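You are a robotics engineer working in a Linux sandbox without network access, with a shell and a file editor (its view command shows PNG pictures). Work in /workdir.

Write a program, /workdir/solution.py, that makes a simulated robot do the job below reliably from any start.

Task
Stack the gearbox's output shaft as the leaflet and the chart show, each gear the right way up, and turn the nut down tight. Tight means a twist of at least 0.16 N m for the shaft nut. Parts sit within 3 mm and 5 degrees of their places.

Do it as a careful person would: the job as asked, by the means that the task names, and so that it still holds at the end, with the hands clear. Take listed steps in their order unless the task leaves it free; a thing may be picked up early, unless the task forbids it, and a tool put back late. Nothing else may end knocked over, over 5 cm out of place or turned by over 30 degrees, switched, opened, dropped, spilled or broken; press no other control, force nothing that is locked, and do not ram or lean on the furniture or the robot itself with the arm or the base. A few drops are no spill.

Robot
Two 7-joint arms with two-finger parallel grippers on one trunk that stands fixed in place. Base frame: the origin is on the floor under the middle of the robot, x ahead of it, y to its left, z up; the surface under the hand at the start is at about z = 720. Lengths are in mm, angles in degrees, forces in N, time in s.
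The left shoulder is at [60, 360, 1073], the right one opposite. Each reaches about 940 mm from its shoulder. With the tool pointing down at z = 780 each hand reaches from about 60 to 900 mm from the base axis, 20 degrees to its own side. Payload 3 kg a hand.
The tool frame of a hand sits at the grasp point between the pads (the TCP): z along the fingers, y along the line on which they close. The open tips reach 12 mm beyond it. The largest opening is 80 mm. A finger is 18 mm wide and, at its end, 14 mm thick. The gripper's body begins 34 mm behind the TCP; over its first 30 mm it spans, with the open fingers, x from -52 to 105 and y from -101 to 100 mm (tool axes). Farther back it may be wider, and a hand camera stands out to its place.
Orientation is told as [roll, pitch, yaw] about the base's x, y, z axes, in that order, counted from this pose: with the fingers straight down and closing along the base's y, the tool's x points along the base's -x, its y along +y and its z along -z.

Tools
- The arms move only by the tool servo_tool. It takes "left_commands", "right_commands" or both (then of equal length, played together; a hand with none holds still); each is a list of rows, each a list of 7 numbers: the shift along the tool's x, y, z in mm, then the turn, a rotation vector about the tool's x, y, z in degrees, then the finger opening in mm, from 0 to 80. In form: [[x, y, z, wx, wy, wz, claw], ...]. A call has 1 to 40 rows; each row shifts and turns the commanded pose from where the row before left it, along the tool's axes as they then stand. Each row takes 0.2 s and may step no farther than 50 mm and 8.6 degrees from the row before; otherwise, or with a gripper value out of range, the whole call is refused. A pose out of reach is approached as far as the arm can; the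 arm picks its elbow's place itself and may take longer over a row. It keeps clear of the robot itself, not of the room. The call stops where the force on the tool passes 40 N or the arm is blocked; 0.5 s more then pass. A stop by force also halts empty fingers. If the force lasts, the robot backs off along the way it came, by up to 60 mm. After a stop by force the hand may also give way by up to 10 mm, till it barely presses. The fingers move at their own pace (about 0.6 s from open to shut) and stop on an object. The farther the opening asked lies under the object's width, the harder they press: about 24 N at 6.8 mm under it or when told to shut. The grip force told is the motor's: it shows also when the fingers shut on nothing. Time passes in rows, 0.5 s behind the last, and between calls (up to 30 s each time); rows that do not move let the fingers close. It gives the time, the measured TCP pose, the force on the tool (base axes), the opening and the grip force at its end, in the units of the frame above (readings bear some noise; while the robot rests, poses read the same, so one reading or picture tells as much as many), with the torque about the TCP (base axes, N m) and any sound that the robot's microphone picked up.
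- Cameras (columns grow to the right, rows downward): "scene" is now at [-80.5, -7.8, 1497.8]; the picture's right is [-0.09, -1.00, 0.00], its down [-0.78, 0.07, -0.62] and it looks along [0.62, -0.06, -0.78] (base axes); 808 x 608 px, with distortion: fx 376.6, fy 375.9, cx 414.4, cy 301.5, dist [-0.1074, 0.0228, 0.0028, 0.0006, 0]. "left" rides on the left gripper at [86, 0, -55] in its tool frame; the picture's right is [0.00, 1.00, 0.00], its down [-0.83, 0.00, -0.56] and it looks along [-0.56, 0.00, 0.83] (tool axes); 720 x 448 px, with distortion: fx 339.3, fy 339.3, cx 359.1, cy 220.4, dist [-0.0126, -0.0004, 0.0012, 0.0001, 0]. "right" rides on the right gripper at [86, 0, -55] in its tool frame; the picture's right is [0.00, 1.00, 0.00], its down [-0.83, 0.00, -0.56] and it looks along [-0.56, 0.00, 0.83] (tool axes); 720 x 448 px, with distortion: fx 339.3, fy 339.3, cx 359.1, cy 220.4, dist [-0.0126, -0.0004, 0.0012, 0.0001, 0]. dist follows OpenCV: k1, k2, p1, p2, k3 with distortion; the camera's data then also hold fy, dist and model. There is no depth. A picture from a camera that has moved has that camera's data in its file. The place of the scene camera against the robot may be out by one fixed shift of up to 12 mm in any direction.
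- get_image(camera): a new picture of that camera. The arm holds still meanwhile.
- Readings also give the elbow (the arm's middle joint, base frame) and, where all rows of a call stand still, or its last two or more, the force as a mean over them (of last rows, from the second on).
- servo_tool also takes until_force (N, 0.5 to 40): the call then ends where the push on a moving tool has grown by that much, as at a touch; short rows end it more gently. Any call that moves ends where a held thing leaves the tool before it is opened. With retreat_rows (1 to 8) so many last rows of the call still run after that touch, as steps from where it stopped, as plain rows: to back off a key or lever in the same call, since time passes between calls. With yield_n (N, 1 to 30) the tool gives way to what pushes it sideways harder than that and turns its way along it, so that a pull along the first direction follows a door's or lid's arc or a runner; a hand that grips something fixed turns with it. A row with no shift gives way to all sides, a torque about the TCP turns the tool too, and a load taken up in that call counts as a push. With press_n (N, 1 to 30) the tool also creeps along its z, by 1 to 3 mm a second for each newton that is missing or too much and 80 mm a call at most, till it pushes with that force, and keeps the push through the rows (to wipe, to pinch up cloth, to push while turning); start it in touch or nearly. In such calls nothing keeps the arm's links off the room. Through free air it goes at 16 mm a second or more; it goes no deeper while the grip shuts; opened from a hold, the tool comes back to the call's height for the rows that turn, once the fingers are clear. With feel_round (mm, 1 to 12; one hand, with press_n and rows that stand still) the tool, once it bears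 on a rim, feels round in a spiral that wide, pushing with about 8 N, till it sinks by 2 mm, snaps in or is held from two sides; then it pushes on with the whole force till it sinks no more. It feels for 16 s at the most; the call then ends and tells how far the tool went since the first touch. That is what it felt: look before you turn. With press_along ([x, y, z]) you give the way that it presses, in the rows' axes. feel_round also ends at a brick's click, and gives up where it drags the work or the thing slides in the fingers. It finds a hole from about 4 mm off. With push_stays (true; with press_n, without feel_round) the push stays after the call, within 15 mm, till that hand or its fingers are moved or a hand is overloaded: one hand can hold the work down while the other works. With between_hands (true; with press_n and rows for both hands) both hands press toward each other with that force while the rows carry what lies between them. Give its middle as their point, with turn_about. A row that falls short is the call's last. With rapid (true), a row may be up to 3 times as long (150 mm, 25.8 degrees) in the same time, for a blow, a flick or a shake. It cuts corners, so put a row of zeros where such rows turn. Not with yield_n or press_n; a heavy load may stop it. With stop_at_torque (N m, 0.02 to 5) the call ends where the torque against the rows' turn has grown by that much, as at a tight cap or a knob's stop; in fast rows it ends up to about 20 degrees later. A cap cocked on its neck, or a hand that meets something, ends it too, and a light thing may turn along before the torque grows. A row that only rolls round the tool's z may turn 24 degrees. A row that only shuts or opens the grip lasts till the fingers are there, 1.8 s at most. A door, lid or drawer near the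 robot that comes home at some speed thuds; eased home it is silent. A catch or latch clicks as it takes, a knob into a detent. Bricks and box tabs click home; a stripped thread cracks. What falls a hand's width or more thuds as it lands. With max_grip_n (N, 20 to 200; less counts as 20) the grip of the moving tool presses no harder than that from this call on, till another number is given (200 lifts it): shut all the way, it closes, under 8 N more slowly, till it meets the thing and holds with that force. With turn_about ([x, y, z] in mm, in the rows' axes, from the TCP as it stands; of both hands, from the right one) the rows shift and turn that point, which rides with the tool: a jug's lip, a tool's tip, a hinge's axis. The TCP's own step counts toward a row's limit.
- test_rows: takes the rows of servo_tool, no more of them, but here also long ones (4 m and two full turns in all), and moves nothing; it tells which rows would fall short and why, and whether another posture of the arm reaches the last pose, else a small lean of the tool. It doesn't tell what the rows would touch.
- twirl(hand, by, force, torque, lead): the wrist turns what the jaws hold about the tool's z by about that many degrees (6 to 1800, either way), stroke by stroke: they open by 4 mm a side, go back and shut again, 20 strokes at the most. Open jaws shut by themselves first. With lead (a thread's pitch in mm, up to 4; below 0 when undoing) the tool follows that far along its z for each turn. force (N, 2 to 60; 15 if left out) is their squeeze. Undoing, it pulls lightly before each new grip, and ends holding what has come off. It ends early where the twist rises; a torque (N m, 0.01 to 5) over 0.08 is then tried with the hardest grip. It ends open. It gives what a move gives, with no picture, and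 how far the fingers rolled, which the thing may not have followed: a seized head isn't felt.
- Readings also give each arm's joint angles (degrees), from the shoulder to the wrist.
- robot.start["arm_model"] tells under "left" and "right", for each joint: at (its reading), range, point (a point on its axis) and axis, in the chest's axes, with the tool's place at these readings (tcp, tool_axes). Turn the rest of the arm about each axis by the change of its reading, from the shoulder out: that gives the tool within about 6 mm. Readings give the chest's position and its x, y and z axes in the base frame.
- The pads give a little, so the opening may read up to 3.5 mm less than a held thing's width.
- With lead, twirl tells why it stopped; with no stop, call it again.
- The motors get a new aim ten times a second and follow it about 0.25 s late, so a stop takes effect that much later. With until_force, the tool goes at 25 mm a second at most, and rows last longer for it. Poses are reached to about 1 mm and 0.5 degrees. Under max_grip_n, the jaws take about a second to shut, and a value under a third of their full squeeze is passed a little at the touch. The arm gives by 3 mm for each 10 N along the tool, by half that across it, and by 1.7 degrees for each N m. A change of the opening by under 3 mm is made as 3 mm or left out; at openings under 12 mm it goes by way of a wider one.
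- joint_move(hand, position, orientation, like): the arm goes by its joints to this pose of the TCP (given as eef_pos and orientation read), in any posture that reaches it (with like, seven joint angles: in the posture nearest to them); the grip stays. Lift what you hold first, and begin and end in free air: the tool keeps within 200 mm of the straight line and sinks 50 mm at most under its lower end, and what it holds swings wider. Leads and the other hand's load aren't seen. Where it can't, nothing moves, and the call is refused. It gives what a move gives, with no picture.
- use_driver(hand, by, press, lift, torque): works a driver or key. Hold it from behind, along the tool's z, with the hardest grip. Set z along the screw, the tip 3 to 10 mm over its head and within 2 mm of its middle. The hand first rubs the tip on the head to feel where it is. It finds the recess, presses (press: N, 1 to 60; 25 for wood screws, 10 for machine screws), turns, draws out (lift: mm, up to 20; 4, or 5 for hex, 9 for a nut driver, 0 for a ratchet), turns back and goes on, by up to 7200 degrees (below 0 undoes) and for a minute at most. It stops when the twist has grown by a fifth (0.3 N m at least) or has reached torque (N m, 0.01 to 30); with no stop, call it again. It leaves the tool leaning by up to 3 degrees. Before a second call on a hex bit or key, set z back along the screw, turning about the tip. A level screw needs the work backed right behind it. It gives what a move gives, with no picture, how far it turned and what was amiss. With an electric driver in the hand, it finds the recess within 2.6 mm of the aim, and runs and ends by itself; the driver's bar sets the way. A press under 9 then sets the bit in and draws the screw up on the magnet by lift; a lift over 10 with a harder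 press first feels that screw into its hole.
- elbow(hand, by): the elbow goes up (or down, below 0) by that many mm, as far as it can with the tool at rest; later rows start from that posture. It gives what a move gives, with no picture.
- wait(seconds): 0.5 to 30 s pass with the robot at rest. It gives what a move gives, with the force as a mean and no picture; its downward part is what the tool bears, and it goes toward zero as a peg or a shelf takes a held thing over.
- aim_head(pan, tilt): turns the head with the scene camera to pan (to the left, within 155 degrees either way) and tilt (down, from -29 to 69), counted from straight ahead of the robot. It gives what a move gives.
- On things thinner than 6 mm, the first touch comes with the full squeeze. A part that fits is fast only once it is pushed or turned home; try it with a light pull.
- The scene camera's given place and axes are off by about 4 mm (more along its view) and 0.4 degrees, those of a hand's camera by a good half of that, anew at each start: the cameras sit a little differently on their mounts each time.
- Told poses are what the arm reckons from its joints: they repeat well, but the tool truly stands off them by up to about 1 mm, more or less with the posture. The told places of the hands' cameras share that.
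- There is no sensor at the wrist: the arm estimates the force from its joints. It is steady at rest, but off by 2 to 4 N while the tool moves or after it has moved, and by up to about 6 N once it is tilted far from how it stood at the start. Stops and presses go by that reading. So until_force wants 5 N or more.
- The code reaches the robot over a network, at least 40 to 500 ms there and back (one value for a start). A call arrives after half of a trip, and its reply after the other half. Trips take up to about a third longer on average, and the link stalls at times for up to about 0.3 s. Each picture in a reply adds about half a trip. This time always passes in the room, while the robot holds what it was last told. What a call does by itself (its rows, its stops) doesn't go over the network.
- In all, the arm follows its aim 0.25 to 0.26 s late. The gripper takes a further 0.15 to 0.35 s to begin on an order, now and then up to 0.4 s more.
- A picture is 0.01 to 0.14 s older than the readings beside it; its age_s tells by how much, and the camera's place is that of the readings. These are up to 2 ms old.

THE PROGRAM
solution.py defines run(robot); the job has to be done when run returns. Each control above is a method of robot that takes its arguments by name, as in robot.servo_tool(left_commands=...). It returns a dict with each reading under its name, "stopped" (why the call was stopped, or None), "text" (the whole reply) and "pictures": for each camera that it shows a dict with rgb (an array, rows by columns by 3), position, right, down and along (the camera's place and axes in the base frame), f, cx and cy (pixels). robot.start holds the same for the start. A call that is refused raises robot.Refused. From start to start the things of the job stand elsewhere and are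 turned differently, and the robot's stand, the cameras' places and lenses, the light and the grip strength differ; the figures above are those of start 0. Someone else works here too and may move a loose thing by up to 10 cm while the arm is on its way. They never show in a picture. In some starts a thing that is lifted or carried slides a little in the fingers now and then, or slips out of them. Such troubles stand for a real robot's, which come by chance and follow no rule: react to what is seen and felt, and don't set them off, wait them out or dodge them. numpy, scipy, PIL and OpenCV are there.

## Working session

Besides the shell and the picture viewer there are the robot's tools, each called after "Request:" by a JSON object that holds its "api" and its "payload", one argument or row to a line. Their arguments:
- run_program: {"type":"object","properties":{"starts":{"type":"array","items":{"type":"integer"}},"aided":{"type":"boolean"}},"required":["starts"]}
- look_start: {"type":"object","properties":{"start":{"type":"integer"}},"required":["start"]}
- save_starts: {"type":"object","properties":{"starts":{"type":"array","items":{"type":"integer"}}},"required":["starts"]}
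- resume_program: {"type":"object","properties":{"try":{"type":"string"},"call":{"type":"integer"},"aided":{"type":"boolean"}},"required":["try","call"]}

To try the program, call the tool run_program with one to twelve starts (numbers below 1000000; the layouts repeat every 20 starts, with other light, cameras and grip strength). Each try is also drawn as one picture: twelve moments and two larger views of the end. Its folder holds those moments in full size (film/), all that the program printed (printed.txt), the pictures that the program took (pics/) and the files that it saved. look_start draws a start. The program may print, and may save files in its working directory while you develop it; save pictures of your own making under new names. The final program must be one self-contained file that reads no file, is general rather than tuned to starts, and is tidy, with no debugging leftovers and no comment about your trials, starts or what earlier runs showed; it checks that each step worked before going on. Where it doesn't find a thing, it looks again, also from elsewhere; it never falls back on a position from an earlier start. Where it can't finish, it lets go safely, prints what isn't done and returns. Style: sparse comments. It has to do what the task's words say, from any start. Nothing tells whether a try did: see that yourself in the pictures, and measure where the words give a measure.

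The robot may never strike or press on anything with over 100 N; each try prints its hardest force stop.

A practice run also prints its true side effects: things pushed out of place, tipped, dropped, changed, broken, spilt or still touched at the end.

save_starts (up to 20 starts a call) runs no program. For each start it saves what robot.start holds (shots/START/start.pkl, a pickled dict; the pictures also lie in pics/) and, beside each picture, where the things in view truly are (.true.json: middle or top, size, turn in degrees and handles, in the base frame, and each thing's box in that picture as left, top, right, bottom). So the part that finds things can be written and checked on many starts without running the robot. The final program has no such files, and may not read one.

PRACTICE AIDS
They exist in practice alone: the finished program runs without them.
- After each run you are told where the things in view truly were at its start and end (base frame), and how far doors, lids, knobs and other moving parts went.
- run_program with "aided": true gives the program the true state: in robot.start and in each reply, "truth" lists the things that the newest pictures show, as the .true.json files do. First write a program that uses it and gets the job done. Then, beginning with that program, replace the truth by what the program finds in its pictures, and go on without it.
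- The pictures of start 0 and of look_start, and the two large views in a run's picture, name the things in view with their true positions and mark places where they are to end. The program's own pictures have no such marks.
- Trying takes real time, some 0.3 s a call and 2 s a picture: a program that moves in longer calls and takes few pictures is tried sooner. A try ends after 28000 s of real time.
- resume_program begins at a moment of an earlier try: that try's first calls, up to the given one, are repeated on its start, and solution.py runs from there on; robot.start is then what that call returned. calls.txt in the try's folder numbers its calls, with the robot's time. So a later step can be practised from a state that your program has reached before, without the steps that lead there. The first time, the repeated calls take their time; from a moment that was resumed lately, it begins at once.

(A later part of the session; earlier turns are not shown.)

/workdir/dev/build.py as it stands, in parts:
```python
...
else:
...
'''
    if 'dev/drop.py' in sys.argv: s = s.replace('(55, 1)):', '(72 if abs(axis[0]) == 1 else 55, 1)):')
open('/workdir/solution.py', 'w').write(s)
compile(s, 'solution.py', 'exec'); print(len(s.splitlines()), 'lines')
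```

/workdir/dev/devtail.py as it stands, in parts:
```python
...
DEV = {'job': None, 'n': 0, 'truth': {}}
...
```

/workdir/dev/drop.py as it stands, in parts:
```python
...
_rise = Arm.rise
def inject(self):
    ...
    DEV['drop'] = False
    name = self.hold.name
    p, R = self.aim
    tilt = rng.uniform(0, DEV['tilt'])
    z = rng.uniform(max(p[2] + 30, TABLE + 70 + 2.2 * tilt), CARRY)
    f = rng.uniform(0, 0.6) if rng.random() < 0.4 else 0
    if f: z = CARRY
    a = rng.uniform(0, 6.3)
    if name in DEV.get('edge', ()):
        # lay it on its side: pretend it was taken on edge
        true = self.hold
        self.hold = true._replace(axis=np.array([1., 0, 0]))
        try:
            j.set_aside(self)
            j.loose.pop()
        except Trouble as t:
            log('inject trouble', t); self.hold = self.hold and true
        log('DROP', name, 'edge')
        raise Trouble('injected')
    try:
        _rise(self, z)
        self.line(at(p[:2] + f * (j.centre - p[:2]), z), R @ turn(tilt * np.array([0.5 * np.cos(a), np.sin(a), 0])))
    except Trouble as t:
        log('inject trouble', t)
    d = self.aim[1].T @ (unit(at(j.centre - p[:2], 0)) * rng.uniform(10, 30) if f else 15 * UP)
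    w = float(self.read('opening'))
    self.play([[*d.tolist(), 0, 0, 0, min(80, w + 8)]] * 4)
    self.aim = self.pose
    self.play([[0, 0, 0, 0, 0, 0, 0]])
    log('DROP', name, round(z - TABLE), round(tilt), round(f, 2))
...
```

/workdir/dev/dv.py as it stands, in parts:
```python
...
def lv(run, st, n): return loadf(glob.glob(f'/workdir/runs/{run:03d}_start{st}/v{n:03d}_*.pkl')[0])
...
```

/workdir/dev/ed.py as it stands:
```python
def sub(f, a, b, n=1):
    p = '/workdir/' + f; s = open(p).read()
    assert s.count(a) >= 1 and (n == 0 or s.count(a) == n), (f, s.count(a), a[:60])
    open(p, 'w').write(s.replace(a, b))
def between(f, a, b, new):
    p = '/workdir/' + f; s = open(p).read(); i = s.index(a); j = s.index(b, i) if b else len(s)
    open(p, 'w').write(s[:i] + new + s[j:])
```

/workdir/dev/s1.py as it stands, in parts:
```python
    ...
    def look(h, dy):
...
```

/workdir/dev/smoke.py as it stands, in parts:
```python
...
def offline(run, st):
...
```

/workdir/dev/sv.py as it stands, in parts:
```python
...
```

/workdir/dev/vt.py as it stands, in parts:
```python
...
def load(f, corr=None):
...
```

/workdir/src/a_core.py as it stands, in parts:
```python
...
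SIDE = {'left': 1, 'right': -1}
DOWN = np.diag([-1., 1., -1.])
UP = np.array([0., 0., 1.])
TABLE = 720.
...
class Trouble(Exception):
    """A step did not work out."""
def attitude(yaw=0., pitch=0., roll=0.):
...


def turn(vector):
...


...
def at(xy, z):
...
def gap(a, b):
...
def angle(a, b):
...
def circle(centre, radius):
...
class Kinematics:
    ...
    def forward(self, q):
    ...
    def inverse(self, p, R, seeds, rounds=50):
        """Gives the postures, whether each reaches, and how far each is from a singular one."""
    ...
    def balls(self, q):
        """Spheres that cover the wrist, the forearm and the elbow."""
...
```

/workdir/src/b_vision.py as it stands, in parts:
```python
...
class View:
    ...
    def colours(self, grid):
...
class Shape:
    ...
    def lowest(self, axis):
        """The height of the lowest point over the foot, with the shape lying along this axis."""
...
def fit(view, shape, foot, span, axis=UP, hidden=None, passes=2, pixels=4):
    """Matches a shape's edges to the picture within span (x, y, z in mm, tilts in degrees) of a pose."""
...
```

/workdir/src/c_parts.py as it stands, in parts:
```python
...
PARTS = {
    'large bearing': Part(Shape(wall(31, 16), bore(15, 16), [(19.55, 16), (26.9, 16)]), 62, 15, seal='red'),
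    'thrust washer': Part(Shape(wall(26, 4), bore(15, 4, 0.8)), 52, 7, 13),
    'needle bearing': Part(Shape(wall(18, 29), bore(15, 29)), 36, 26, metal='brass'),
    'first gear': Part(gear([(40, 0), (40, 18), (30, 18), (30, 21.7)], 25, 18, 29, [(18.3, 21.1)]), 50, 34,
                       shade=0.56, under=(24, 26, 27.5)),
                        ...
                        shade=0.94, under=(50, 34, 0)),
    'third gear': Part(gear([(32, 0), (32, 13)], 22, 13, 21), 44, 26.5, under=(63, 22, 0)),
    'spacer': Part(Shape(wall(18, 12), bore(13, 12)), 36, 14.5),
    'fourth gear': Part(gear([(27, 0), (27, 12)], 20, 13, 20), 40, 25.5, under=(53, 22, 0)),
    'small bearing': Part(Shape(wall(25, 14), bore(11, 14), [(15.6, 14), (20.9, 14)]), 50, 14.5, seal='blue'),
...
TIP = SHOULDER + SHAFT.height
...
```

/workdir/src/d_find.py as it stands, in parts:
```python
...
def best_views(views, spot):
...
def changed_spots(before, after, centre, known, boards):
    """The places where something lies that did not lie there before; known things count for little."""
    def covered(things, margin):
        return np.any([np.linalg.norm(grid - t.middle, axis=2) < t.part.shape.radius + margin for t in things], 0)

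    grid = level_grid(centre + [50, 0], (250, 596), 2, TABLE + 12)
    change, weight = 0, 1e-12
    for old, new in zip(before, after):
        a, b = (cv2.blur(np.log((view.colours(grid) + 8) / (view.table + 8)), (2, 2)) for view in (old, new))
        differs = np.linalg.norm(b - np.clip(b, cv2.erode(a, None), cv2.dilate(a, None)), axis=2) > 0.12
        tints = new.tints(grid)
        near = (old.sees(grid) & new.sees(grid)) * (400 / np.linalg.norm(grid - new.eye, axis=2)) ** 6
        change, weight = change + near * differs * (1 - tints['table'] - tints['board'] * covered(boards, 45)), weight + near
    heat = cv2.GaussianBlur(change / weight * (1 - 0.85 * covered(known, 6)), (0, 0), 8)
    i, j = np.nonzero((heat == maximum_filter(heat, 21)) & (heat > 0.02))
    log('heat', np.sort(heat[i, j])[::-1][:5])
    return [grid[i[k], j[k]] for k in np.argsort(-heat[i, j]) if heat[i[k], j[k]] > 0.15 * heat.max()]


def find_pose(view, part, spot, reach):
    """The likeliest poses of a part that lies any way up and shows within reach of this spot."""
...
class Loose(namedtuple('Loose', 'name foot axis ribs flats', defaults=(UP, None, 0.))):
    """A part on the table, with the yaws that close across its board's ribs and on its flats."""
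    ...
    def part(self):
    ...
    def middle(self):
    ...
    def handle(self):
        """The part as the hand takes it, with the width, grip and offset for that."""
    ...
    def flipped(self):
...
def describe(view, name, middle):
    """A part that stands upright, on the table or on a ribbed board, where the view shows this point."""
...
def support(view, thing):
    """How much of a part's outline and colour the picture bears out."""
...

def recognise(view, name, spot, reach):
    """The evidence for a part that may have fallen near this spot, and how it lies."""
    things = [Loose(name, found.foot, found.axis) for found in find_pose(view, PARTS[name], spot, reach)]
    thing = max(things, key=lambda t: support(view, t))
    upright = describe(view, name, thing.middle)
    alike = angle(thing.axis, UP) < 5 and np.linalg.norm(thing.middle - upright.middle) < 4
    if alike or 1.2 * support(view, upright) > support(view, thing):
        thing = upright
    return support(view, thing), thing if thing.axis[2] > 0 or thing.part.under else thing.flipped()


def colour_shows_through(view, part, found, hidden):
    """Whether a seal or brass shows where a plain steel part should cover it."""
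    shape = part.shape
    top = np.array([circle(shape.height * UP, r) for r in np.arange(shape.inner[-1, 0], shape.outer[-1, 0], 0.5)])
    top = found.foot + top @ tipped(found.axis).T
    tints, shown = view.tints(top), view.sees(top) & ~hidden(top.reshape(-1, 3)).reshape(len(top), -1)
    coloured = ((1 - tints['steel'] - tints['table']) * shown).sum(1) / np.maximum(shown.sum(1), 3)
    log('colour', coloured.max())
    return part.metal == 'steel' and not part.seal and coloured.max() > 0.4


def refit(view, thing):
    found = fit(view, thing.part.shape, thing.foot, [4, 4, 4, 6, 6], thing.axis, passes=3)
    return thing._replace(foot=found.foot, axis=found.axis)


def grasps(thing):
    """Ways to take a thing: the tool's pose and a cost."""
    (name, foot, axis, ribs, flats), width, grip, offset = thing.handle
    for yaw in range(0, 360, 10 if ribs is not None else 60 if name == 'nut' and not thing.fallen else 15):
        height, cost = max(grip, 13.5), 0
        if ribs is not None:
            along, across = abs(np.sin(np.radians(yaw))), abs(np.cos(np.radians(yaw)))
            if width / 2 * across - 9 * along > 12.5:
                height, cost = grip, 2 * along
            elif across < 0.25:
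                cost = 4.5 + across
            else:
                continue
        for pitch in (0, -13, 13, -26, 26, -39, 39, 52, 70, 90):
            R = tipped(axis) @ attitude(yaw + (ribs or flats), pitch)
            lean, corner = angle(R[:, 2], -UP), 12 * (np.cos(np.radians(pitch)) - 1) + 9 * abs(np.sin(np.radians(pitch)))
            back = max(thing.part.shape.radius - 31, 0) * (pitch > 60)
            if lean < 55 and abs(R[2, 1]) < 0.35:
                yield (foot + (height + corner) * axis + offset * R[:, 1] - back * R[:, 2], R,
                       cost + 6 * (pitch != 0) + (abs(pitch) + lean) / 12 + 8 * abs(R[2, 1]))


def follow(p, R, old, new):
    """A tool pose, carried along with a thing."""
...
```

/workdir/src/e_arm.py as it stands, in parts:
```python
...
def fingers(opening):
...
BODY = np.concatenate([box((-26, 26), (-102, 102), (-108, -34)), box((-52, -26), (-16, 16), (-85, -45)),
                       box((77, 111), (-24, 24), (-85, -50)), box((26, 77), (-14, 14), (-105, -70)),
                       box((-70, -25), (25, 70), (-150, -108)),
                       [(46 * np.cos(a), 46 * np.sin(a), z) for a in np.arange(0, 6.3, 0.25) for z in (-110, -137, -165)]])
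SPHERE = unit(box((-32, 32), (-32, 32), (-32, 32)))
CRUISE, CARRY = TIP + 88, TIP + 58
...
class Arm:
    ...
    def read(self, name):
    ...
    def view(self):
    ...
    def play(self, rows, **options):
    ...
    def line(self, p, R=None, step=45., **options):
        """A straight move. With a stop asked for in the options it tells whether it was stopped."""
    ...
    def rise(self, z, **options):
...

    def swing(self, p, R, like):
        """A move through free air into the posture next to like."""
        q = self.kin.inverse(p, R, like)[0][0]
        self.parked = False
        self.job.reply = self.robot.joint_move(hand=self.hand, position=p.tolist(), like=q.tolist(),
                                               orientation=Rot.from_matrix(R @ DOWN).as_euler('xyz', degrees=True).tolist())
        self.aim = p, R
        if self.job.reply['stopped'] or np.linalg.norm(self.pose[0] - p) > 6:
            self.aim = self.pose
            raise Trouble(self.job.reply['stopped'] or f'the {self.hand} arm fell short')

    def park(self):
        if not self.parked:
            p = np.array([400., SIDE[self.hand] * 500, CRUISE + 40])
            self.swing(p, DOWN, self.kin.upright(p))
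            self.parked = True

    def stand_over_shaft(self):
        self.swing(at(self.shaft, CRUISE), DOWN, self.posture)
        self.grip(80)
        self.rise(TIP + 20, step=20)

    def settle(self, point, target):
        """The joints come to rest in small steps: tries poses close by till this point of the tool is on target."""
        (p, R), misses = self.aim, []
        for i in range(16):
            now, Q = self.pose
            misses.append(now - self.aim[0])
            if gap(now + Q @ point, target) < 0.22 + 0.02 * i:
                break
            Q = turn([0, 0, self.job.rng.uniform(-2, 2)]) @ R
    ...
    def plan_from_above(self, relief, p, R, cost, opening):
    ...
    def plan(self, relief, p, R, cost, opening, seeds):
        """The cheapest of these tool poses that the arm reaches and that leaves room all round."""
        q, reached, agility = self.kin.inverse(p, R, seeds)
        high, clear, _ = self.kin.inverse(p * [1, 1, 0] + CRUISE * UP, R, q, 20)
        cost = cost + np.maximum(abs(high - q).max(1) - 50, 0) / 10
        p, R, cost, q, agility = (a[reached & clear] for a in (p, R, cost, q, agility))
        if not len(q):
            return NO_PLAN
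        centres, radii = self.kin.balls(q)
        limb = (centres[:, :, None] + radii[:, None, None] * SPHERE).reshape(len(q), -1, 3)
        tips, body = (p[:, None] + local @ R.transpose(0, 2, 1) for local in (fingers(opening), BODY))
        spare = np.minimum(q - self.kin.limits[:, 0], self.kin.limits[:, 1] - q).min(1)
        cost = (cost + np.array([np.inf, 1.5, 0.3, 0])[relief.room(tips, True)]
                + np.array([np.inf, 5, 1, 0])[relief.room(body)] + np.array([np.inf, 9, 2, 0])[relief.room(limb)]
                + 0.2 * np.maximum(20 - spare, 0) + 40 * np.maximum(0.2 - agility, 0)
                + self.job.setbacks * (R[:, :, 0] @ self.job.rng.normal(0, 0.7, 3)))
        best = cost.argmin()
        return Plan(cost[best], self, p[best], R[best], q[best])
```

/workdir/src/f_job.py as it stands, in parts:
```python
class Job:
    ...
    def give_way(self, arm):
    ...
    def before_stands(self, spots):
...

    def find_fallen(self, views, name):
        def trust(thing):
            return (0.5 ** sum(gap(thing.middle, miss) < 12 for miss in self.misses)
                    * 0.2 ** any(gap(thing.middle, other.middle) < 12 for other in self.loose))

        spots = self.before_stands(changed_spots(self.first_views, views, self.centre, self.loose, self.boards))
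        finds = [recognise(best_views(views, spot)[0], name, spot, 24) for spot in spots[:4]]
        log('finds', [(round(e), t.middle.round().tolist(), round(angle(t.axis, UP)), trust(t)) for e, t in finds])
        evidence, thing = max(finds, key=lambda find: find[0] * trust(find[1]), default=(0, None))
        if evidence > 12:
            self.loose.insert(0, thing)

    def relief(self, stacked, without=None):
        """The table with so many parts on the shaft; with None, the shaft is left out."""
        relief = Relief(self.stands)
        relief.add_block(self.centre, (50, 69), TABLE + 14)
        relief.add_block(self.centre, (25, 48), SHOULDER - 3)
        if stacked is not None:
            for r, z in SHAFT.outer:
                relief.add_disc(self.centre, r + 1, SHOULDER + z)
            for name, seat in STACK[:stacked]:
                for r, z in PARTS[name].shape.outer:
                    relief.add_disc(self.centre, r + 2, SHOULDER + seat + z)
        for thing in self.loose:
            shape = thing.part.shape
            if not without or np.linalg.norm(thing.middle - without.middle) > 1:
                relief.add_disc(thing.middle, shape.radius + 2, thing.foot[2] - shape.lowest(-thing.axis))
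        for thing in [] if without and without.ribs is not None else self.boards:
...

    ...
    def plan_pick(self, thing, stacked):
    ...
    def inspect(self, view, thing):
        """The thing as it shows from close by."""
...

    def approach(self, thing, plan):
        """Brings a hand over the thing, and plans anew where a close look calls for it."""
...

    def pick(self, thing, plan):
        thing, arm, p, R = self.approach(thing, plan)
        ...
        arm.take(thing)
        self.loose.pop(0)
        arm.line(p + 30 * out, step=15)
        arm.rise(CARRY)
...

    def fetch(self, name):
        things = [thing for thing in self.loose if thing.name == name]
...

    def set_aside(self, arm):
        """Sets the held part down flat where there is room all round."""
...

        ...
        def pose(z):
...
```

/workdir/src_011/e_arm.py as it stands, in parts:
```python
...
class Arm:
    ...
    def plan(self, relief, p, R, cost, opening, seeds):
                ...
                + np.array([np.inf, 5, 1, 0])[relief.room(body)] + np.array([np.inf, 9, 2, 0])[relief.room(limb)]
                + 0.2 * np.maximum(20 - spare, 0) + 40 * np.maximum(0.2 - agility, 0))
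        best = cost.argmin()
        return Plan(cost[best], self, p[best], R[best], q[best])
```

```bash
cd /workdir && OMP_NUM_THREADS=1 dev/sv.py 5 0.95 19:34:158@483,-162,725,60 19:34:83@490,-428,728,50 19:34:105@408,-102,730,50 19:35:35@353,-349,725,50 19:35:36@353,-349,725,70 19:35:171@494,176,728,90 19:35:243@420,250,728,170 19:35:276@385,-190,728,110 19:36:52@611,72,745,80 19:36:172@740,50,745,110; W=170 dev/lg 019 35 . | sed -n '/^\[99 /,/^\[14[0-9] /p' | head -8;  W=170 dev/lg 019 35 . | sed -n '/^\[186 /,/^\[197 /p'; W=170 dev/lg 019 36 . | sed -n '/^\[449 /,/^\[50[0-9] /p' | cut -c1-130
```

```text
[99 v25] stock 17 17 [9.6 14.2 9.8 22.1 7.4 9.8 11.8 7.4 9.8 13. 14.2 10.1 8.7 11.9 16. 9.4 5.2]
[99 v25] ODD []
[99 v25] heat [0.03]
[99 v25] finds []
[126 v31] stock 17 17 [10.4 13.1 7.9 23.3 7.8 9.4 12.5 7.8 7.9 10.4 13.1 9.7 8.8 13.2 18.5 12. 4.8]
[126 v31] ODD [(spacer, [392.0, -84.0, 726.0], 0)]
[126 v31] plan brass ring [148.82 162.03] left 0.91 [0. 0. 72.] [23. 45. -0. 105. -0. 30. 95.]
[143 v32] pose 156.62 [643.2 112.93 737.] [0. 0. 1.] False [(true, [643.0, 113.0, 737.0], 0)]
[186 v35] pose 79.63 [353.55 -349.68 720.35] [0.1 0.04 -0.99] True []
[189 v35] plan nut [-141.56 -299.71] right 10.84 [-1. 7. 30.] [11. 21. -11. 165. -22. -0. -8.]
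[193 v36] pose 68.24 [354.62 -349.98 726.5] [0. 0. 1.] False []
[193 v36] look [(nut, (6.3)), (large bearing, (0.0))] [1.06 -0.45 6.15]
[197 v36] TROUBLE the nut is out of reach
[449 v71] heat [0.53 0.13 0.07 0.05 0.04]
[449 v71] finds [(178, [610.0, 72.0, 746.0], 90, 0.25), (66, [785.0, 45.0, 750.0], 88, 0.25)]
[449 v71] plan hub [64.49 -27.33] left 19.06 [15. -20. 159.] [21. 52. 4. 88. 14. 60. -185.]
[461 v72] pose 133.25 [609.06 72.44 748.43] [-0.97 0.26 0.01] True []
[464 v73] refit [609.01 72.57 748.27] [0.97 -0.26 -0.01]
[468 v73] grip 55.4 31.9 [-1.3 0.1 1.] [-13.95 -0.59 5.38] [19. 51. 6. 89. 13. 60. -183.]
[471 v73] aside hub [106.69 445.47] -74.63 [0. 70. 0.] [3. 45. -16. 112. -109. 34. -23.]
[485 v73] plan hub [105.76 443.95] left -5.22 [0. 0. 90.] [-34. 46. 16. 107. -24. 30. 88.]
[492 v74] pose 234.32 [652.92 544.68 728.] [0. 0. 1.] False []
[492 v74] look [(hub, (14.8)), (thrust washer, (4.3))] [1.61 1.27 0.]
[498 v74] grip 55.7 32.1 [-0.2 0.4 1.3] [0.13 0.35 14.7] [-34. 46. 16. 107. -23. 30. 87.]
[503 v75] hold [1.03 -0.39 -1.48] [-0.04 -0.01] [0.54 0.51 0.52 0.18 0.19]
```

View /workdir/v/a.png

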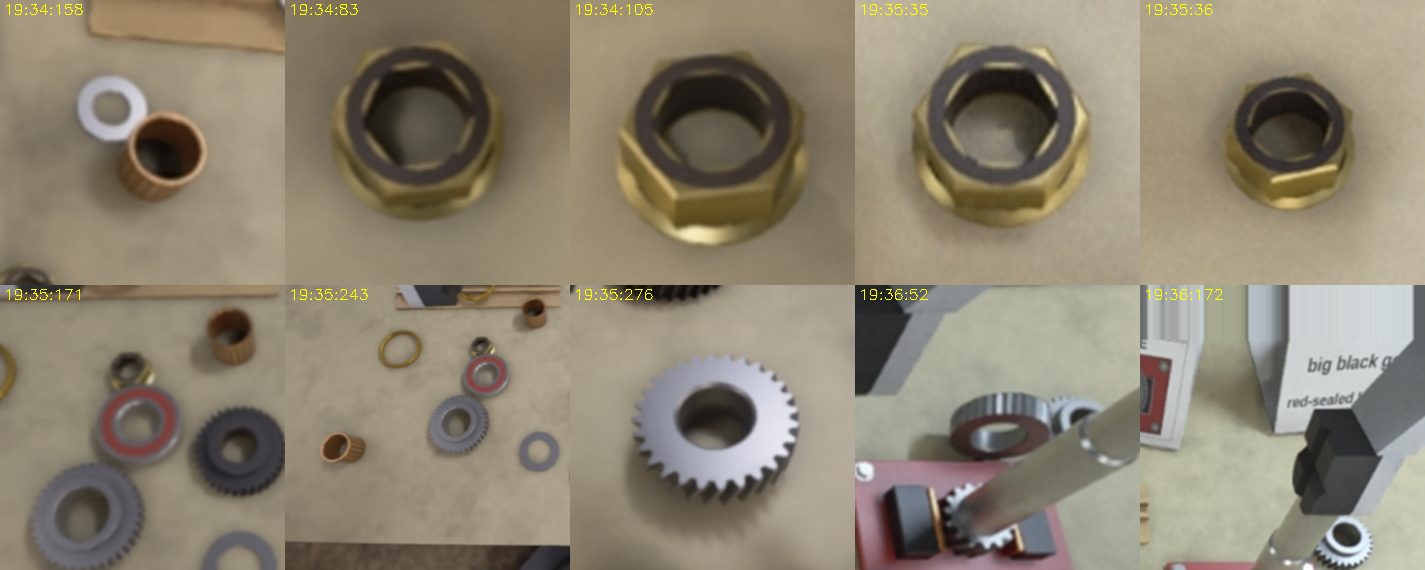

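```bash
cd /workdir && cat > /tmp/t.py <<'EOF'
exec(open('/workdir/dev/smoke.py').read())
j = offline(19,35); a = j.arms[0]; print(j.centre)
for p0,q0,p1,q1 in (([371.3,-181],[57,44,2,106,0,30,59],j.centre+[45.5,240],[19,30,0,132,1,19,19]),([372,-177.6],[59,43,1,108,-1,29,61],j.centre+[-104,399],[2,15,0,165,0,2,2])):
    qa = a.kin.inverse(at(p0,CARRY), a.kin.forward(np.array(q0))[1][0], q0)[0][0]; qb = a.kin.inverse(at(p1,CARRY), a.kin.forward(np.array(q1))[1][0], q1)[0][0]
    t,R,_,_ = a.kin.forward(np.linspace(qa,qb,13)); print(qa.round(), qb.round()); print((t-at(j.centre,TIP)).T.round())
EOF
OMP_NUM_THREADS=1 python3 /tmp/t.py; grep -E " (679|680|681|682)\.[0-9] s" runs/019_start35/calls.txt; W=200 dev/lg 019 35 . | sed -n '/^\[66[0-9] /,/^\[70[0-9] /p' | cut -c1-140 | head -12
```

```text
[495.11 -49.98]
[ 57.  18.   3. 107.   1.  55.  60.] [ 20.  -0.  -0. 131.   0.  50.  20.]
[[-124.  -97.  -73.  -51.  -31.  -13.    2.   15.   26.   34.   40.   44.   46.]
 [-131. -104.  -76.  -47.  -17.   14.   46.   78.  110.  143.  176.  208.  240.]
 [  58.   59.   60.   60.   61.   61.   61.   61.   61.   60.   60.   59.   58.]]
[ 58.  17.   2. 108.  -0.  55.  60.] [  2. -32.  -0. 162.  -0.  52.   2.]
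[[-123.  -92.  -66.  -46.  -33.  -25.  -23.  -26.  -34.  -46.  -62.  -82. -104.]
 [-128.  -82.  -33.   16.   66.  115.  163.  210.  254.  296.  334.  368.  399.]
 [  58.   67.   74.   79.   83.   86.   87.   86.   84.   80.   74.   67.   58.]]
370 679.4 s servo_tool
371 681.4 s joint_move
372 682.5 s servo_tool
[661 v92] stop stopped in row 11 (right hand): the force on the tool changed by as much as [-55.11 -405.12 12.4] [-0.3 -0.1 1.2]
[664 v92] plan nut [-121.89 -131.43] left 0.46 [0. 0. 1.] [60. 44. -0. 107. -0. 29. 61.]
[672 v93] pose 79.89 [371.32 -181.14 727.29] [-0.22 0.02 0.98] True []
[675 v94] refit [371.27 -180.96 727.35] [0.03 0. 1.]
[678 v94] grip 30.5 26.1 [0. 0.6 -0.3] [0.3 0.12 16.76] [57. 44. 2. 106. -0. 30. 59.]
[679 v94] aside nut [45.48 239.86] -17.84 [0. 90. 0.] [19. 30. 0. 132. 1. 19. 19.]
[681 v94] inject trouble stopped (left hand): the force on the tool passed its limit at 372 N (the readings are from after the stop); the co
[681 v94] DROP nut edge
[681 v94] TROUBLE injected
[685 v94] aside nut [45.21 239.92] -71.84 [-0. 0. 0.] [19. 33. 0. 132. 0. 15. 19.]
[692 v94] stop stopped in row 12 (left hand): the force on the tool changed by as much as [45.89 239.18 17.7] [0.4 0. 0.1]
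[720 v100] stock 17 17 [9.5 14.5 9.8 21.7 8. 15.6 12.1 8. 9.8 13. 14.5 10.1 8.7 12.1 17.1 11. 5.2]
```

```bash
cd /workdir && cat > /tmp/e.py <<'EOF'
exec(open('/workdir/dev/ed.py').read())
sub('src/c_parts.py', "under=(63, 22, 0)", "under=(66, 22, 0)")
sub('src/c_parts.py', "under=(53, 22, 0)", "under=(57, 22, 0)")
between('src/e_arm.py', "    def swing(", "    def park(", '''    def swing(self, p, R, like):
        """A move through free air into the posture next to like, by a higher way if the shaft is in between."""
        ends = (*self.aim, self.read('joint angles')), (p, R, like)
        for lift in (0, 60, 120, 180):
            start, q = (self.kin.inverse(point + lift * UP, Q, seed)[0][0] for point, Q, seed in ends)
            x, y, z = (np.concatenate(self.hull(np.linspace(start, q, 40), 80), 1) - at(self.job.centre, TIP)).T
            if not ((np.hypot(x, y) < 55) & (z < 30)).any():
                break
        else:
            raise Trouble(f'the shaft is in the way of the {self.hand} arm')
        self.parked = False
        if lift:
            log('LIFT', lift, start.round(), q.round())
            self.line(self.aim[0] + lift * UP)
        self.job.reply = self.robot.joint_move(hand=self.hand, position=(p + lift * UP).tolist(), like=q.tolist(),
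                                               orientation=Rot.from_matrix(R @ DOWN).as_euler('xyz', degrees=True).tolist())
        self.aim = p + lift * UP, R
        if self.job.reply['stopped'] or np.linalg.norm(self.pose[0] - self.aim[0]) > 6:
            self.aim = self.pose
            raise Trouble(self.job.reply['stopped'] or f'the {self.hand} arm fell short')
        if lift:
            self.line(p)

    def hull(self, q, opening):
        """For each posture, points on the fingers, on the gripper's body and on the arm."""
        (p, R, _, _), (centres, radii) = self.kin.forward(q), self.kin.balls(q)
        tips, body = (p[:, None] + local @ R.transpose(0, 2, 1) for local in (fingers(opening), BODY))
        return tips, body, (centres[:, :, None] + radii[:, None, None] * SPHERE).reshape(len(q), -1, 3)

''')
sub('src/e_arm.py', """        centres, radii = self.kin.balls(q)
        limb = (centres[:, :, None] + radii[:, None, None] * SPHERE).reshape(len(q), -1, 3)
        tips, body = (p[:, None] + local @ R.transpose(0, 2, 1) for local in (fingers(opening), BODY))
""", """        tips, body, limb = self.hull(q, opening)
""")
between('src/d_find.py', "def recognise(", "def colour_shows_through(", '''def resting(view, name, found):
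    """A part as fitted, but drawn toward the camera as far as it would be sunk in the table."""
    ray, sunk = view.eye - found.foot, TABLE - found.foot[2] - PARTS[name].shape.lowest(found.axis)
    return Loose(name, found.foot + max(sunk, 0) * ray / ray[2], found.axis)


def recognise(view, name, spot, reach):
    """The evidence for a part that may have fallen near this spot, and how it lies."""
    thing = max((resting(view, name, found) for found in find_pose(view, PARTS[name], spot, reach)),
                key=lambda t: support(view, t))
    upright = describe(view, name, thing.middle)
    apart = np.linalg.norm(thing.middle - upright.middle)
    if name == 'nut':
        insert = view.colours(circle(upright.foot + 13 * UP, 11.5)[None]).sum(2) < 0.65 * view.table.sum()
        alike = insert.mean() > 0.8 and apart < 7
    else:
        alike = angle(thing.axis, UP) < 5 and apart < 4
    if alike or 1.2 * support(view, upright) > support(view, thing):
        thing = upright
    return support(view, thing), thing if thing.axis[2] > 0 or thing.part.under else thing.flipped()


''')
between('src/d_find.py', "def refit(", "def grasps(", '''def refit(view, thing):
    return resting(view, thing.name, fit(view, thing.part.shape, thing.foot, [4, 4, 4, 6, 6], thing.axis, passes=3))


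''')
sub('src/d_find.py', '''"""The places where something lies that did not lie there before; known things count for little."""''', '''"""Where and how strongly something shows that did not lie there before; known things count for little."""''')
sub('src/d_find.py', """    log('heat', np.sort(heat[i, j])[::-1][:5])
    return [grid[i[k], j[k]] for k in np.argsort(-heat[i, j]) if heat[i[k], j[k]] > 0.15 * heat.max()]
""", """    return np.c_[grid[i, j], heat[i, j]][np.argsort(-heat[i, j])]
""")
between('src/f_job.py', "    def find_fallen(", "    def relief(", '''    def find_fallen(self, views, name):
        best, found = 1.5, []
        for *spot, heat in self.before_stands(changed_spots(self.first_views, views, self.centre, self.loose, self.boards))[:5]:
            evidence, thing = recognise(best_views(views, spot)[0], name, np.array(spot), 24)
            merit = evidence * min(heat, 0.2) / 2 ** sum(gap(thing.middle, miss) < 20 for miss in self.misses)
            log('finds', round(evidence), heat, merit, thing.middle.round(), round(angle(thing.axis, UP)))
            if merit > best:
                best, found = merit, [thing]
        self.loose += found

''')
between('src/f_job.py', "    def approach(", "    def pick(", '''    def look(self, thing, plan):
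        """Brings a hand over the thing, and notes it as it shows from there."""
        cost, arm, p, R, q = plan
        log('plan', thing.name, thing.middle[:2] - self.centre, arm.hand, cost, Rot.from_matrix(R @ DOWN).as_euler('xyz', degrees=True).round(), q.round())
        self.give_way(arm)
        arm.swing(at(p, CRUISE), R, q)
        arm.claw = min(80, thing.handle[1] + 10)
        arm.rise(max(TABLE + 90, p[2] + 55))
        seen = self.inspect(arm.view(), thing)
        self.loose = [seen] + [t for t in self.loose if np.linalg.norm(t.middle - thing.middle) > 1]
        return seen

    def approach(self, thing, plan):
        """Takes a close look, and plans anew where that calls for it."""
        for _ in range(4):
            cost, arm, p, R, _ = plan
            if cost == np.inf:
                break
            seen = self.look(thing, plan)
            if angle(seen.axis, thing.axis) < 15 and (seen.ribs is None) == (thing.ribs is None):
                p, R = follow(p, R, thing, seen)
                if arm.plan(self.relief(self.done, seen), p[None], R[None], 0, arm.claw, arm.read('joint angles')).cost < cost + 6:
                    return seen, arm, p, R
            arm.rise(CRUISE)
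            thing, plan = seen, self.plan_pick(seen, self.done)
        raise Trouble(f'the {thing.name} is out of reach')

''')
sub('src/f_job.py', "        self.loose.pop(0)\n", "        self.loose, self.misses = self.loose[1:], []\n")
between('src/f_job.py', "    def fetch(", "    def set_aside(", '''    def make_room(self, thing):
        """Looks closely at a thing that seems out of reach; if it is, moves a neighbour away."""
        plan = self.plan_pick(Loose(thing.name, at(thing.middle, TABLE + 35)), self.done)
        if plan.cost < np.inf:
            thing = self.look(thing, plan)
            plan.arm.rise(CRUISE)
        for other in sorted(self.loose, key=lambda t: gap(t.middle, thing.middle))[:4]:
            plan = self.plan_pick(other, self.done)
            if plan.cost < np.inf and gap(other.middle, thing.middle) < 100:
                if other is not thing:
                    self.set_aside(self.pick(other, plan))
                return
        raise Trouble(f'the {thing.name} is out of reach')

    def fetch(self, name):
        for _ in range(4):
            things = sorted((t for t in self.loose if t.name == name), key=lambda t: (not t.fallen, gap(t.foot, self.centre)))
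            if not things:
                raise Trouble(f'no {name} was found')
            for thing in things + [t.flipped() for t in things if abs(t.axis[2]) < 0.35 and not t.part.under]:
                plan = self.plan_pick(thing, self.done)
                self.misses.append(thing.middle)
                if plan.cost < np.inf:
                    return self.pick(thing, plan)
            self.make_room(things[0])
        raise Trouble(f'the {name} is out of reach')

''')
sub('dev/build.py', """    if 'dev/drop.py' in sys.argv: s = s.replace('(55, 1)):', '(72 if abs(axis[0]) == 1 else 55, 1)):')
""", "")
between('dev/drop.py', "    if name in DEV.get('edge'", "    try:\n        _rise(self, z)", """    if name in DEV.get('edge', ()):
        _rise(self, CARRY)
        spot = np.array([j.centre[0] + 20, j.centre[1] + SIDE[self.hand] * 380, CARRY])
        self.swing(spot, DOWN, self.kin.upright(spot))
        self.line(spot, turn([-75 * SIDE[self.hand], 0, 0]) @ attitude(90 * SIDE[self.hand]), until_force=30)
        self.line(at(spot, TABLE + 150), step=15, until_force=20)
        self.play([[0, 0, 0, 0, 0, 0, 60]]); self.play([[0, 0, 0, 0, 0, 0, 0]])
        log('DROP', name, 'edge')
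        raise Trouble('injected')
""")
EOF
python3 /tmp/e.py
cat > dev/pa.py <<'EOF'
# planner over all layouts from the true places
exec(open('/workdir/dev/smoke.py').read())
import json
sh = np.load('/workdir/dev/shafts2.npy'); print(sh.shape, sh[0])
EOF
OMP_NUM_THREADS=1 python3 dev/pa.py; ls shots/0 shots/0/pics; cat > /tmp/t.py <<'EOF'
exec(open('/workdir/dev/smoke.py').read())
j = offline(19,35)
for fl in range(0,60,10):
    pl = j.plan_pick(Loose('nut', np.array([354.,-350,720]), flats=fl),16); print(fl, round(pl.cost,1), pl.q is not None and pl.q.round())
print([t for t in j.loose if t.name=='nut'])
def log(*a): pass
for s,n,spot in ((34,83,[490,-428,728]),(34,105,[408,-102,730]),(34,107,[405,-101,727]),(34,243,[405,-101,727]),(35,34,[354,-350,725]),(35,35,[353,-349,725]),(35,93,[371,-181,727]),(35,101,[542,188,727]),(36,85,[410,-421,730]),(36,94,[503,-312,728])):
    e,t = recognise(lv(19,s,n),'nut',np.array(spot,float),15); print(s,n,round(e),t.middle,round(angle(t.axis,UP)),t.flats)
for r,s,n,spot in ((17,31,41,[464,39,726]),(17,29,90,[477,-130,726]),(17,29,87,[832,-159,726])):
    e,t = recognise(lv(r,s,n),'nut',np.array(spot,float),15); print(s,n,round(e),t.middle,round(angle(t.axis,UP)),t.flats)
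EOF
OMP_NUM_THREADS=1 python3 /tmp/t.py
```

```text
(20, 2) [545.2    1.27]
shots/0:
pics
start.pkl

shots/0/pics:
000_left.json
000_left.png
000_left.true.json
000_right.json
000_right.png
000_right.true.json
000_scene.json
000_scene.png
000_scene.true.json
0 4.0 [  2.  22.  -0. 169.  -0. -10.   2.]
10 4.1 [  2.  22.  -0. 169.  -0. -10.  -8.]
20 4.1 [  2.  22.  -0. 169.  -0. -10. -18.]
30 4.2 [  2.  22.  -0. 169.  -0. -10.  32.]
40 4.1 [  2.  22.  -0. 169.  -0. -10.  22.]
50 4.1 [  2.  22.  -0. 169.  -0. -10.  12.]
[Loose(name='nut', foot=array([ 354.71, -350.25,  720.  ]), axis=array([0., 0., 1.]), ribs=None, flats=49.0)]
34 83 18 [ 487.82 -431.22  726.5 ] 0 7.0
34 105 61 [ 405.95 -100.38  726.5 ] 0 0.0
34 107 59 [ 405.45 -101.34  726.5 ] 0 0.0
34 243 61 [ 406.24 -101.28  726.5 ] 0 1.0
35 34 66 [ 355.03 -350.53  726.5 ] 0 13.0
35 35 33 [ 354.82 -350.28  726.5 ] 0 12.0
35 93 52 [ 372.52 -181.02  726.5 ] 0 30.0
35 101 42 [543.08 188.73 726.5 ] 0 30.0
36 85 75 [ 412.67 -421.88  726.5 ] 0 40.0
36 94 59 [ 504.25 -311.6   726.5 ] 0 0.0
31 41 12 [461.75  38.61 726.5 ] 0 56.0
29 90 57 [ 476.81 -130.29  727.1 ] 178 0.0
29 87 35 [ 832.23 -159.18  727.08] 178 0.0
```

```bash
cd /workdir && W=130 dev/lg 019 35 . | sed -n '/^\[2[6-9][0-9] /,/^\[313 /p' | grep -E 'plan|pose' | head; cat > dev/drop2.py <<'EOF'
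_next = Job.next_part
def _n(self, name, seat):
    if 'rng' not in DEV:
        DEV['rng'] = np.random.default_rng(int(self.robot.start['pictures']['scene']['rgb'].sum())); DEV['tilt'] = 15; DEV['edge'] = ['nut', 'needle bearing']
    if not self.setbacks: DEV['drop'] = name in DEV['edge'] or DEV['rng'].random() < 0.6
    return _next(self, name, seat)
Job.next_part = _n
EOF
OMP_NUM_THREADS=1 python3 dev/smoke.py | tail -7; python3 dev/build.py dev/drop.py dev/drop2.py
```

```text
[270 v49] plan nut [-139.98 -301.] right 2.94 [0. 0. -74.] [2. 22. 0. 168. -0. -10. 76.]
[284 v50] pose 63.11 [355.31 -349.5 726.5] [0. 0. 1.] False []
[289 v50] plan nut [-140.13 -300.01] right 3.70 [0. 0. 134.] [2. 22. 0. 168. 0. -10. -132.]
[297 v51] pose 88.14 [356.06 -350.77 726.5] [0. 0. 1.] False []
[301 v51] plan nut [-139.1 -300.79] right 2.43 [0. 0. 14.] [2. 22. 0. 168. 0. -10. -12.]
[309 v52] pose 83.78 [354.87 -350.5 726.5] [0. 0. 1.] False []
finds 35 0.2711501227085121 6.974084364711371 [ 421. -279.  754.] 84
finds 4 0.1050382861332881 0.38111793114522896 [ 611. -400.  738.] 156
finds 0 0.10495025019534605 0.01856384818707669 [ 734. -294.  737.] 14
finds 3 0.10276902659599545 0.26369967556063945 [561. 322. 766.] 176
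Loose(name='large bearing', foot=array([410.78, 160.58, 720.  ]), axis=array([0., 0., 1.]), ribs=None, flats=0.0) -0.4014546235043261
Loose(name='needle bearing', foot=array([ 491.68, -264.85,  720.  ]), axis=array([0., 0., 1.]), ribs=None, flats=0.0)
Loose(name='needle bearing', foot=array([ 491.68, -264.85,  720.  ]), axis=array([0., 0., 1.]), ribs=None, flats=0.0)
1529 lines
```

```bash
cd /workdir && cat > /tmp/t.py <<'EOF'
exec(open('/workdir/dev/smoke.py').read())
j = offline(19,35); a=j.arms[1]; print(a.kin.limits.T)
t=Loose('nut', np.array([355.,-350,720]), flats=14); pl=j.plan_pick(t,16); print(pl.cost, pl.q)
ways=list(grasps(t)); rel=j.relief(16,t)
for p,R,c in ways[:10]:
    pl=a.plan_from_above(rel,p[None],R[None],np.array([c]),38); print(Rot.from_matrix(R@DOWN).as_euler('xyz',degrees=True).round(), round(c,1), round(pl.cost,1), pl.q is not None and pl.q.round())
for n in (34,50,51,52): print(lv(19,35,n).d['pose'][0])
EOF
OMP_NUM_THREADS=1 python3 /tmp/t.py; W=150 dev/lg 019 35 . | sed -n '/^\[34[0-9] /,/^\[428 /p' | grep -E 'plan|pose|grip'; grep -h ' grip ' runs/019_*/log.txt runs/017_*/log.txt | tr -d '[]' | awk '$(NF-3)>160{print $(NF-6),$(NF-5),$(NF-4),$(NF-3),$(NF-2),$(NF-1),$NF}' | head -20
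```

```text
[[-164.  -99. -164.    6. -164.  -33. -209.]
 [ 164.   99.  164.  174.  164.  179.  119.]]
4.033300203763458 [  1.94  21.59  -0.02 168.49  -0.03 -10.08 -12.06]
[ 0.  0. 14.] 0.0 4.9 [  2.  22.  -0. 168.  -0. -10. -12.]
[  0. -13.  14.] 8.2 inf False
[ 0. 13. 14.] 8.2 10.7 [  4.  19.  -3. 162.  -9.  12.  -3.]
[  0. -26.  14.] 10.3 inf False
[ 0. 26. 14.] 10.3 10.5 [  4.  21.  -1. 154.  -8.  31.  -3.]
[  0. -39.  14.] 12.5 inf False
[ 0. 39. 14.] 12.5 13.6 [  5.  26.  -0. 145.  -8.  48.  -2.]
[-0. 52. 14.] 14.7 inf [  6.  33.  -0. 135.  -7.  64.  -2.]
[ 0.  0. 74.] 0.0 5.4 [  2.  22.  -0. 168.  -0. -10. -72.]
[ -0. -13.  74.] 8.2 15.0 [  13.   21.   -3.  156.  104.   13. -167.]
[ 355.  -350.   809.9]
[ 354.5 -351.3  809.7]
[ 354.3 -350.4  809.4]
[ 355.5 -350.6  809.8]
[375 v64] plan nut [-140.28 -300.64] right 1.17 [0. 0. 121.] [2. 22. 0. 168. 0. -10. -119.]
[389 v65] pose 76.81 [355.64 -349.47 726.5] [0. 0. 1.] False []
[393 v65] plan nut [-139.5 -299.49] right 0.92 [0. 0. 74.] [-4. 22. 12. 167. 28. -10. -93.]
[399 v66] pose 82.21 [355.62 -350.3 726.5] [0. 0. 1.] False []
[403 v66] plan nut [-139.5 -300.25] right 0.97 [0. 0. -167.] [8. 22. -12. 167. -28. -10. -170.]
[409 v67] pose 88.98 [356.08 -349.24 726.5] [0. 0. 1.] False []
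[416 v67] grip 26.6 25.6 [0. 0.3 0.] [0.21 -0.33 16.7] [-2. 22. 9. 168. 20. -10. -205.]
20. 17. -1. 166. -3. -4. 23.
11. 20. 0. 164. 2. -4. -111.
3. 23. -1. 163. -2. -6. 4.
19. 23. -1. 161. -3. -4. 81.
11. 24. -0. 162. -1. -6. 11.
16. 23. -4. 166. -8. -10. -189.
-2. 22. 9. 168. 20. -10. -205.
-30. 24. 17. 165. 41. -10. -55.
12. 23. -0. 165. 1. -8. 101.
22. 20. -1. 165. -3. -5. -6.
-24. 17. 1. 167. 1. -4. -144.
-4. 23. 1. 166. 2. -9. -4.
-2. 23. -0. 164. -1. -7. -1.
-16. 23. -0. 162. 1. -6. -32.
15. 19. -0. 161. -2. -0. 17.
```

```bash
cd /workdir && cat > /tmp/e.py <<'EOF'
exec(open('/workdir/dev/ed.py').read())
sub('src/f_job.py', """                if arm.plan(self.relief(self.done, seen), p[None], R[None], 0, arm.claw, arm.read('joint angles')).cost < cost + 6:
""", """                if arm.plan(self.relief(self.done, seen), p[None], R[None], 0, arm.claw, q).cost < cost + 6:
""")
sub('src/f_job.py', "            cost, arm, p, R, _ = plan\n", "            cost, arm, p, R, q = plan\n")
EOF
python3 /tmp/e.py; cat > /tmp/t.py <<'EOF'
exec(open('/workdir/dev/smoke.py').read())
j = offline(19,35); a=j.arms[1]
t=Loose('nut', np.array([355.,-350,720]), flats=14); pl=j.plan_pick(t,16); rel=j.relief(16,t)
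for seed in (pl.q,[2,5,0,170,0,5,-12],[2,5,3,170,20,5,-32],[0,4,5,172,40,5,-50]): r=a.plan(rel,pl.p[None],pl.R[None],0,38,np.array(seed,float)); print(round(r.cost,1), r.q)
print(a.kin.inverse(np.array([355,-350,810.]),pl.R,pl.q))
EOF
OMP_NUM_THREADS=1 python3 /tmp/t.py; python3 dev/build.py dev/drop.py dev/drop2.py
```

```text
4.8 [  1.94  21.59  -0.02 168.49  -0.03 -10.08 -12.06]
4.8 [  1.94  21.59  -0.02 168.49  -0.02 -10.08 -12.07]
5.7 [ -4.73  22.56  14.47 166.69  32.79 -10.2  -37.7 ]
8.2 [ -8.1   24.69  22.98 161.97  62.61 -10.58 -63.24]
(array([[  1.94,  -0.57,  -0.03, 170.  ,  -0.03,   6.77, -12.06]]), array([False]), array([0.1]))
1529 lines
```

```bash
cd /workdir && cat > /tmp/e.py <<'EOF'
exec(open('/workdir/dev/ed.py').read())
sub('src/e_arm.py', """ + 40 * np.maximum(0.2 - agility, 0)
                + self.job.setbacks * (R[:, :, 0] @ self.job.rng.normal(0, 0.7, 3)))
        best = cost.argmin()
""", """ + 40 * np.maximum(0.2 - agility, 0))
        # Each setback favours another side.
        best = (cost + R[:, :, 0] @ turn([0, 0, 140 * self.job.setbacks])[0] * self.job.setbacks).argmin()
""")
EOF
python3 /tmp/e.py; OMP_NUM_THREADS=1 python3 dev/smoke.py | tail -3 | cut -c1-60; python3 dev/build.py dev/drop.py dev/drop2.py
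```

```text
Loose(name='large bearing', foot=array([410.78, 160.58, 720.
Loose(name='needle bearing', foot=array([ 491.68, -264.85,  
Loose(name='needle bearing', foot=array([ 491.68, -264.85,  
1529 lines
```

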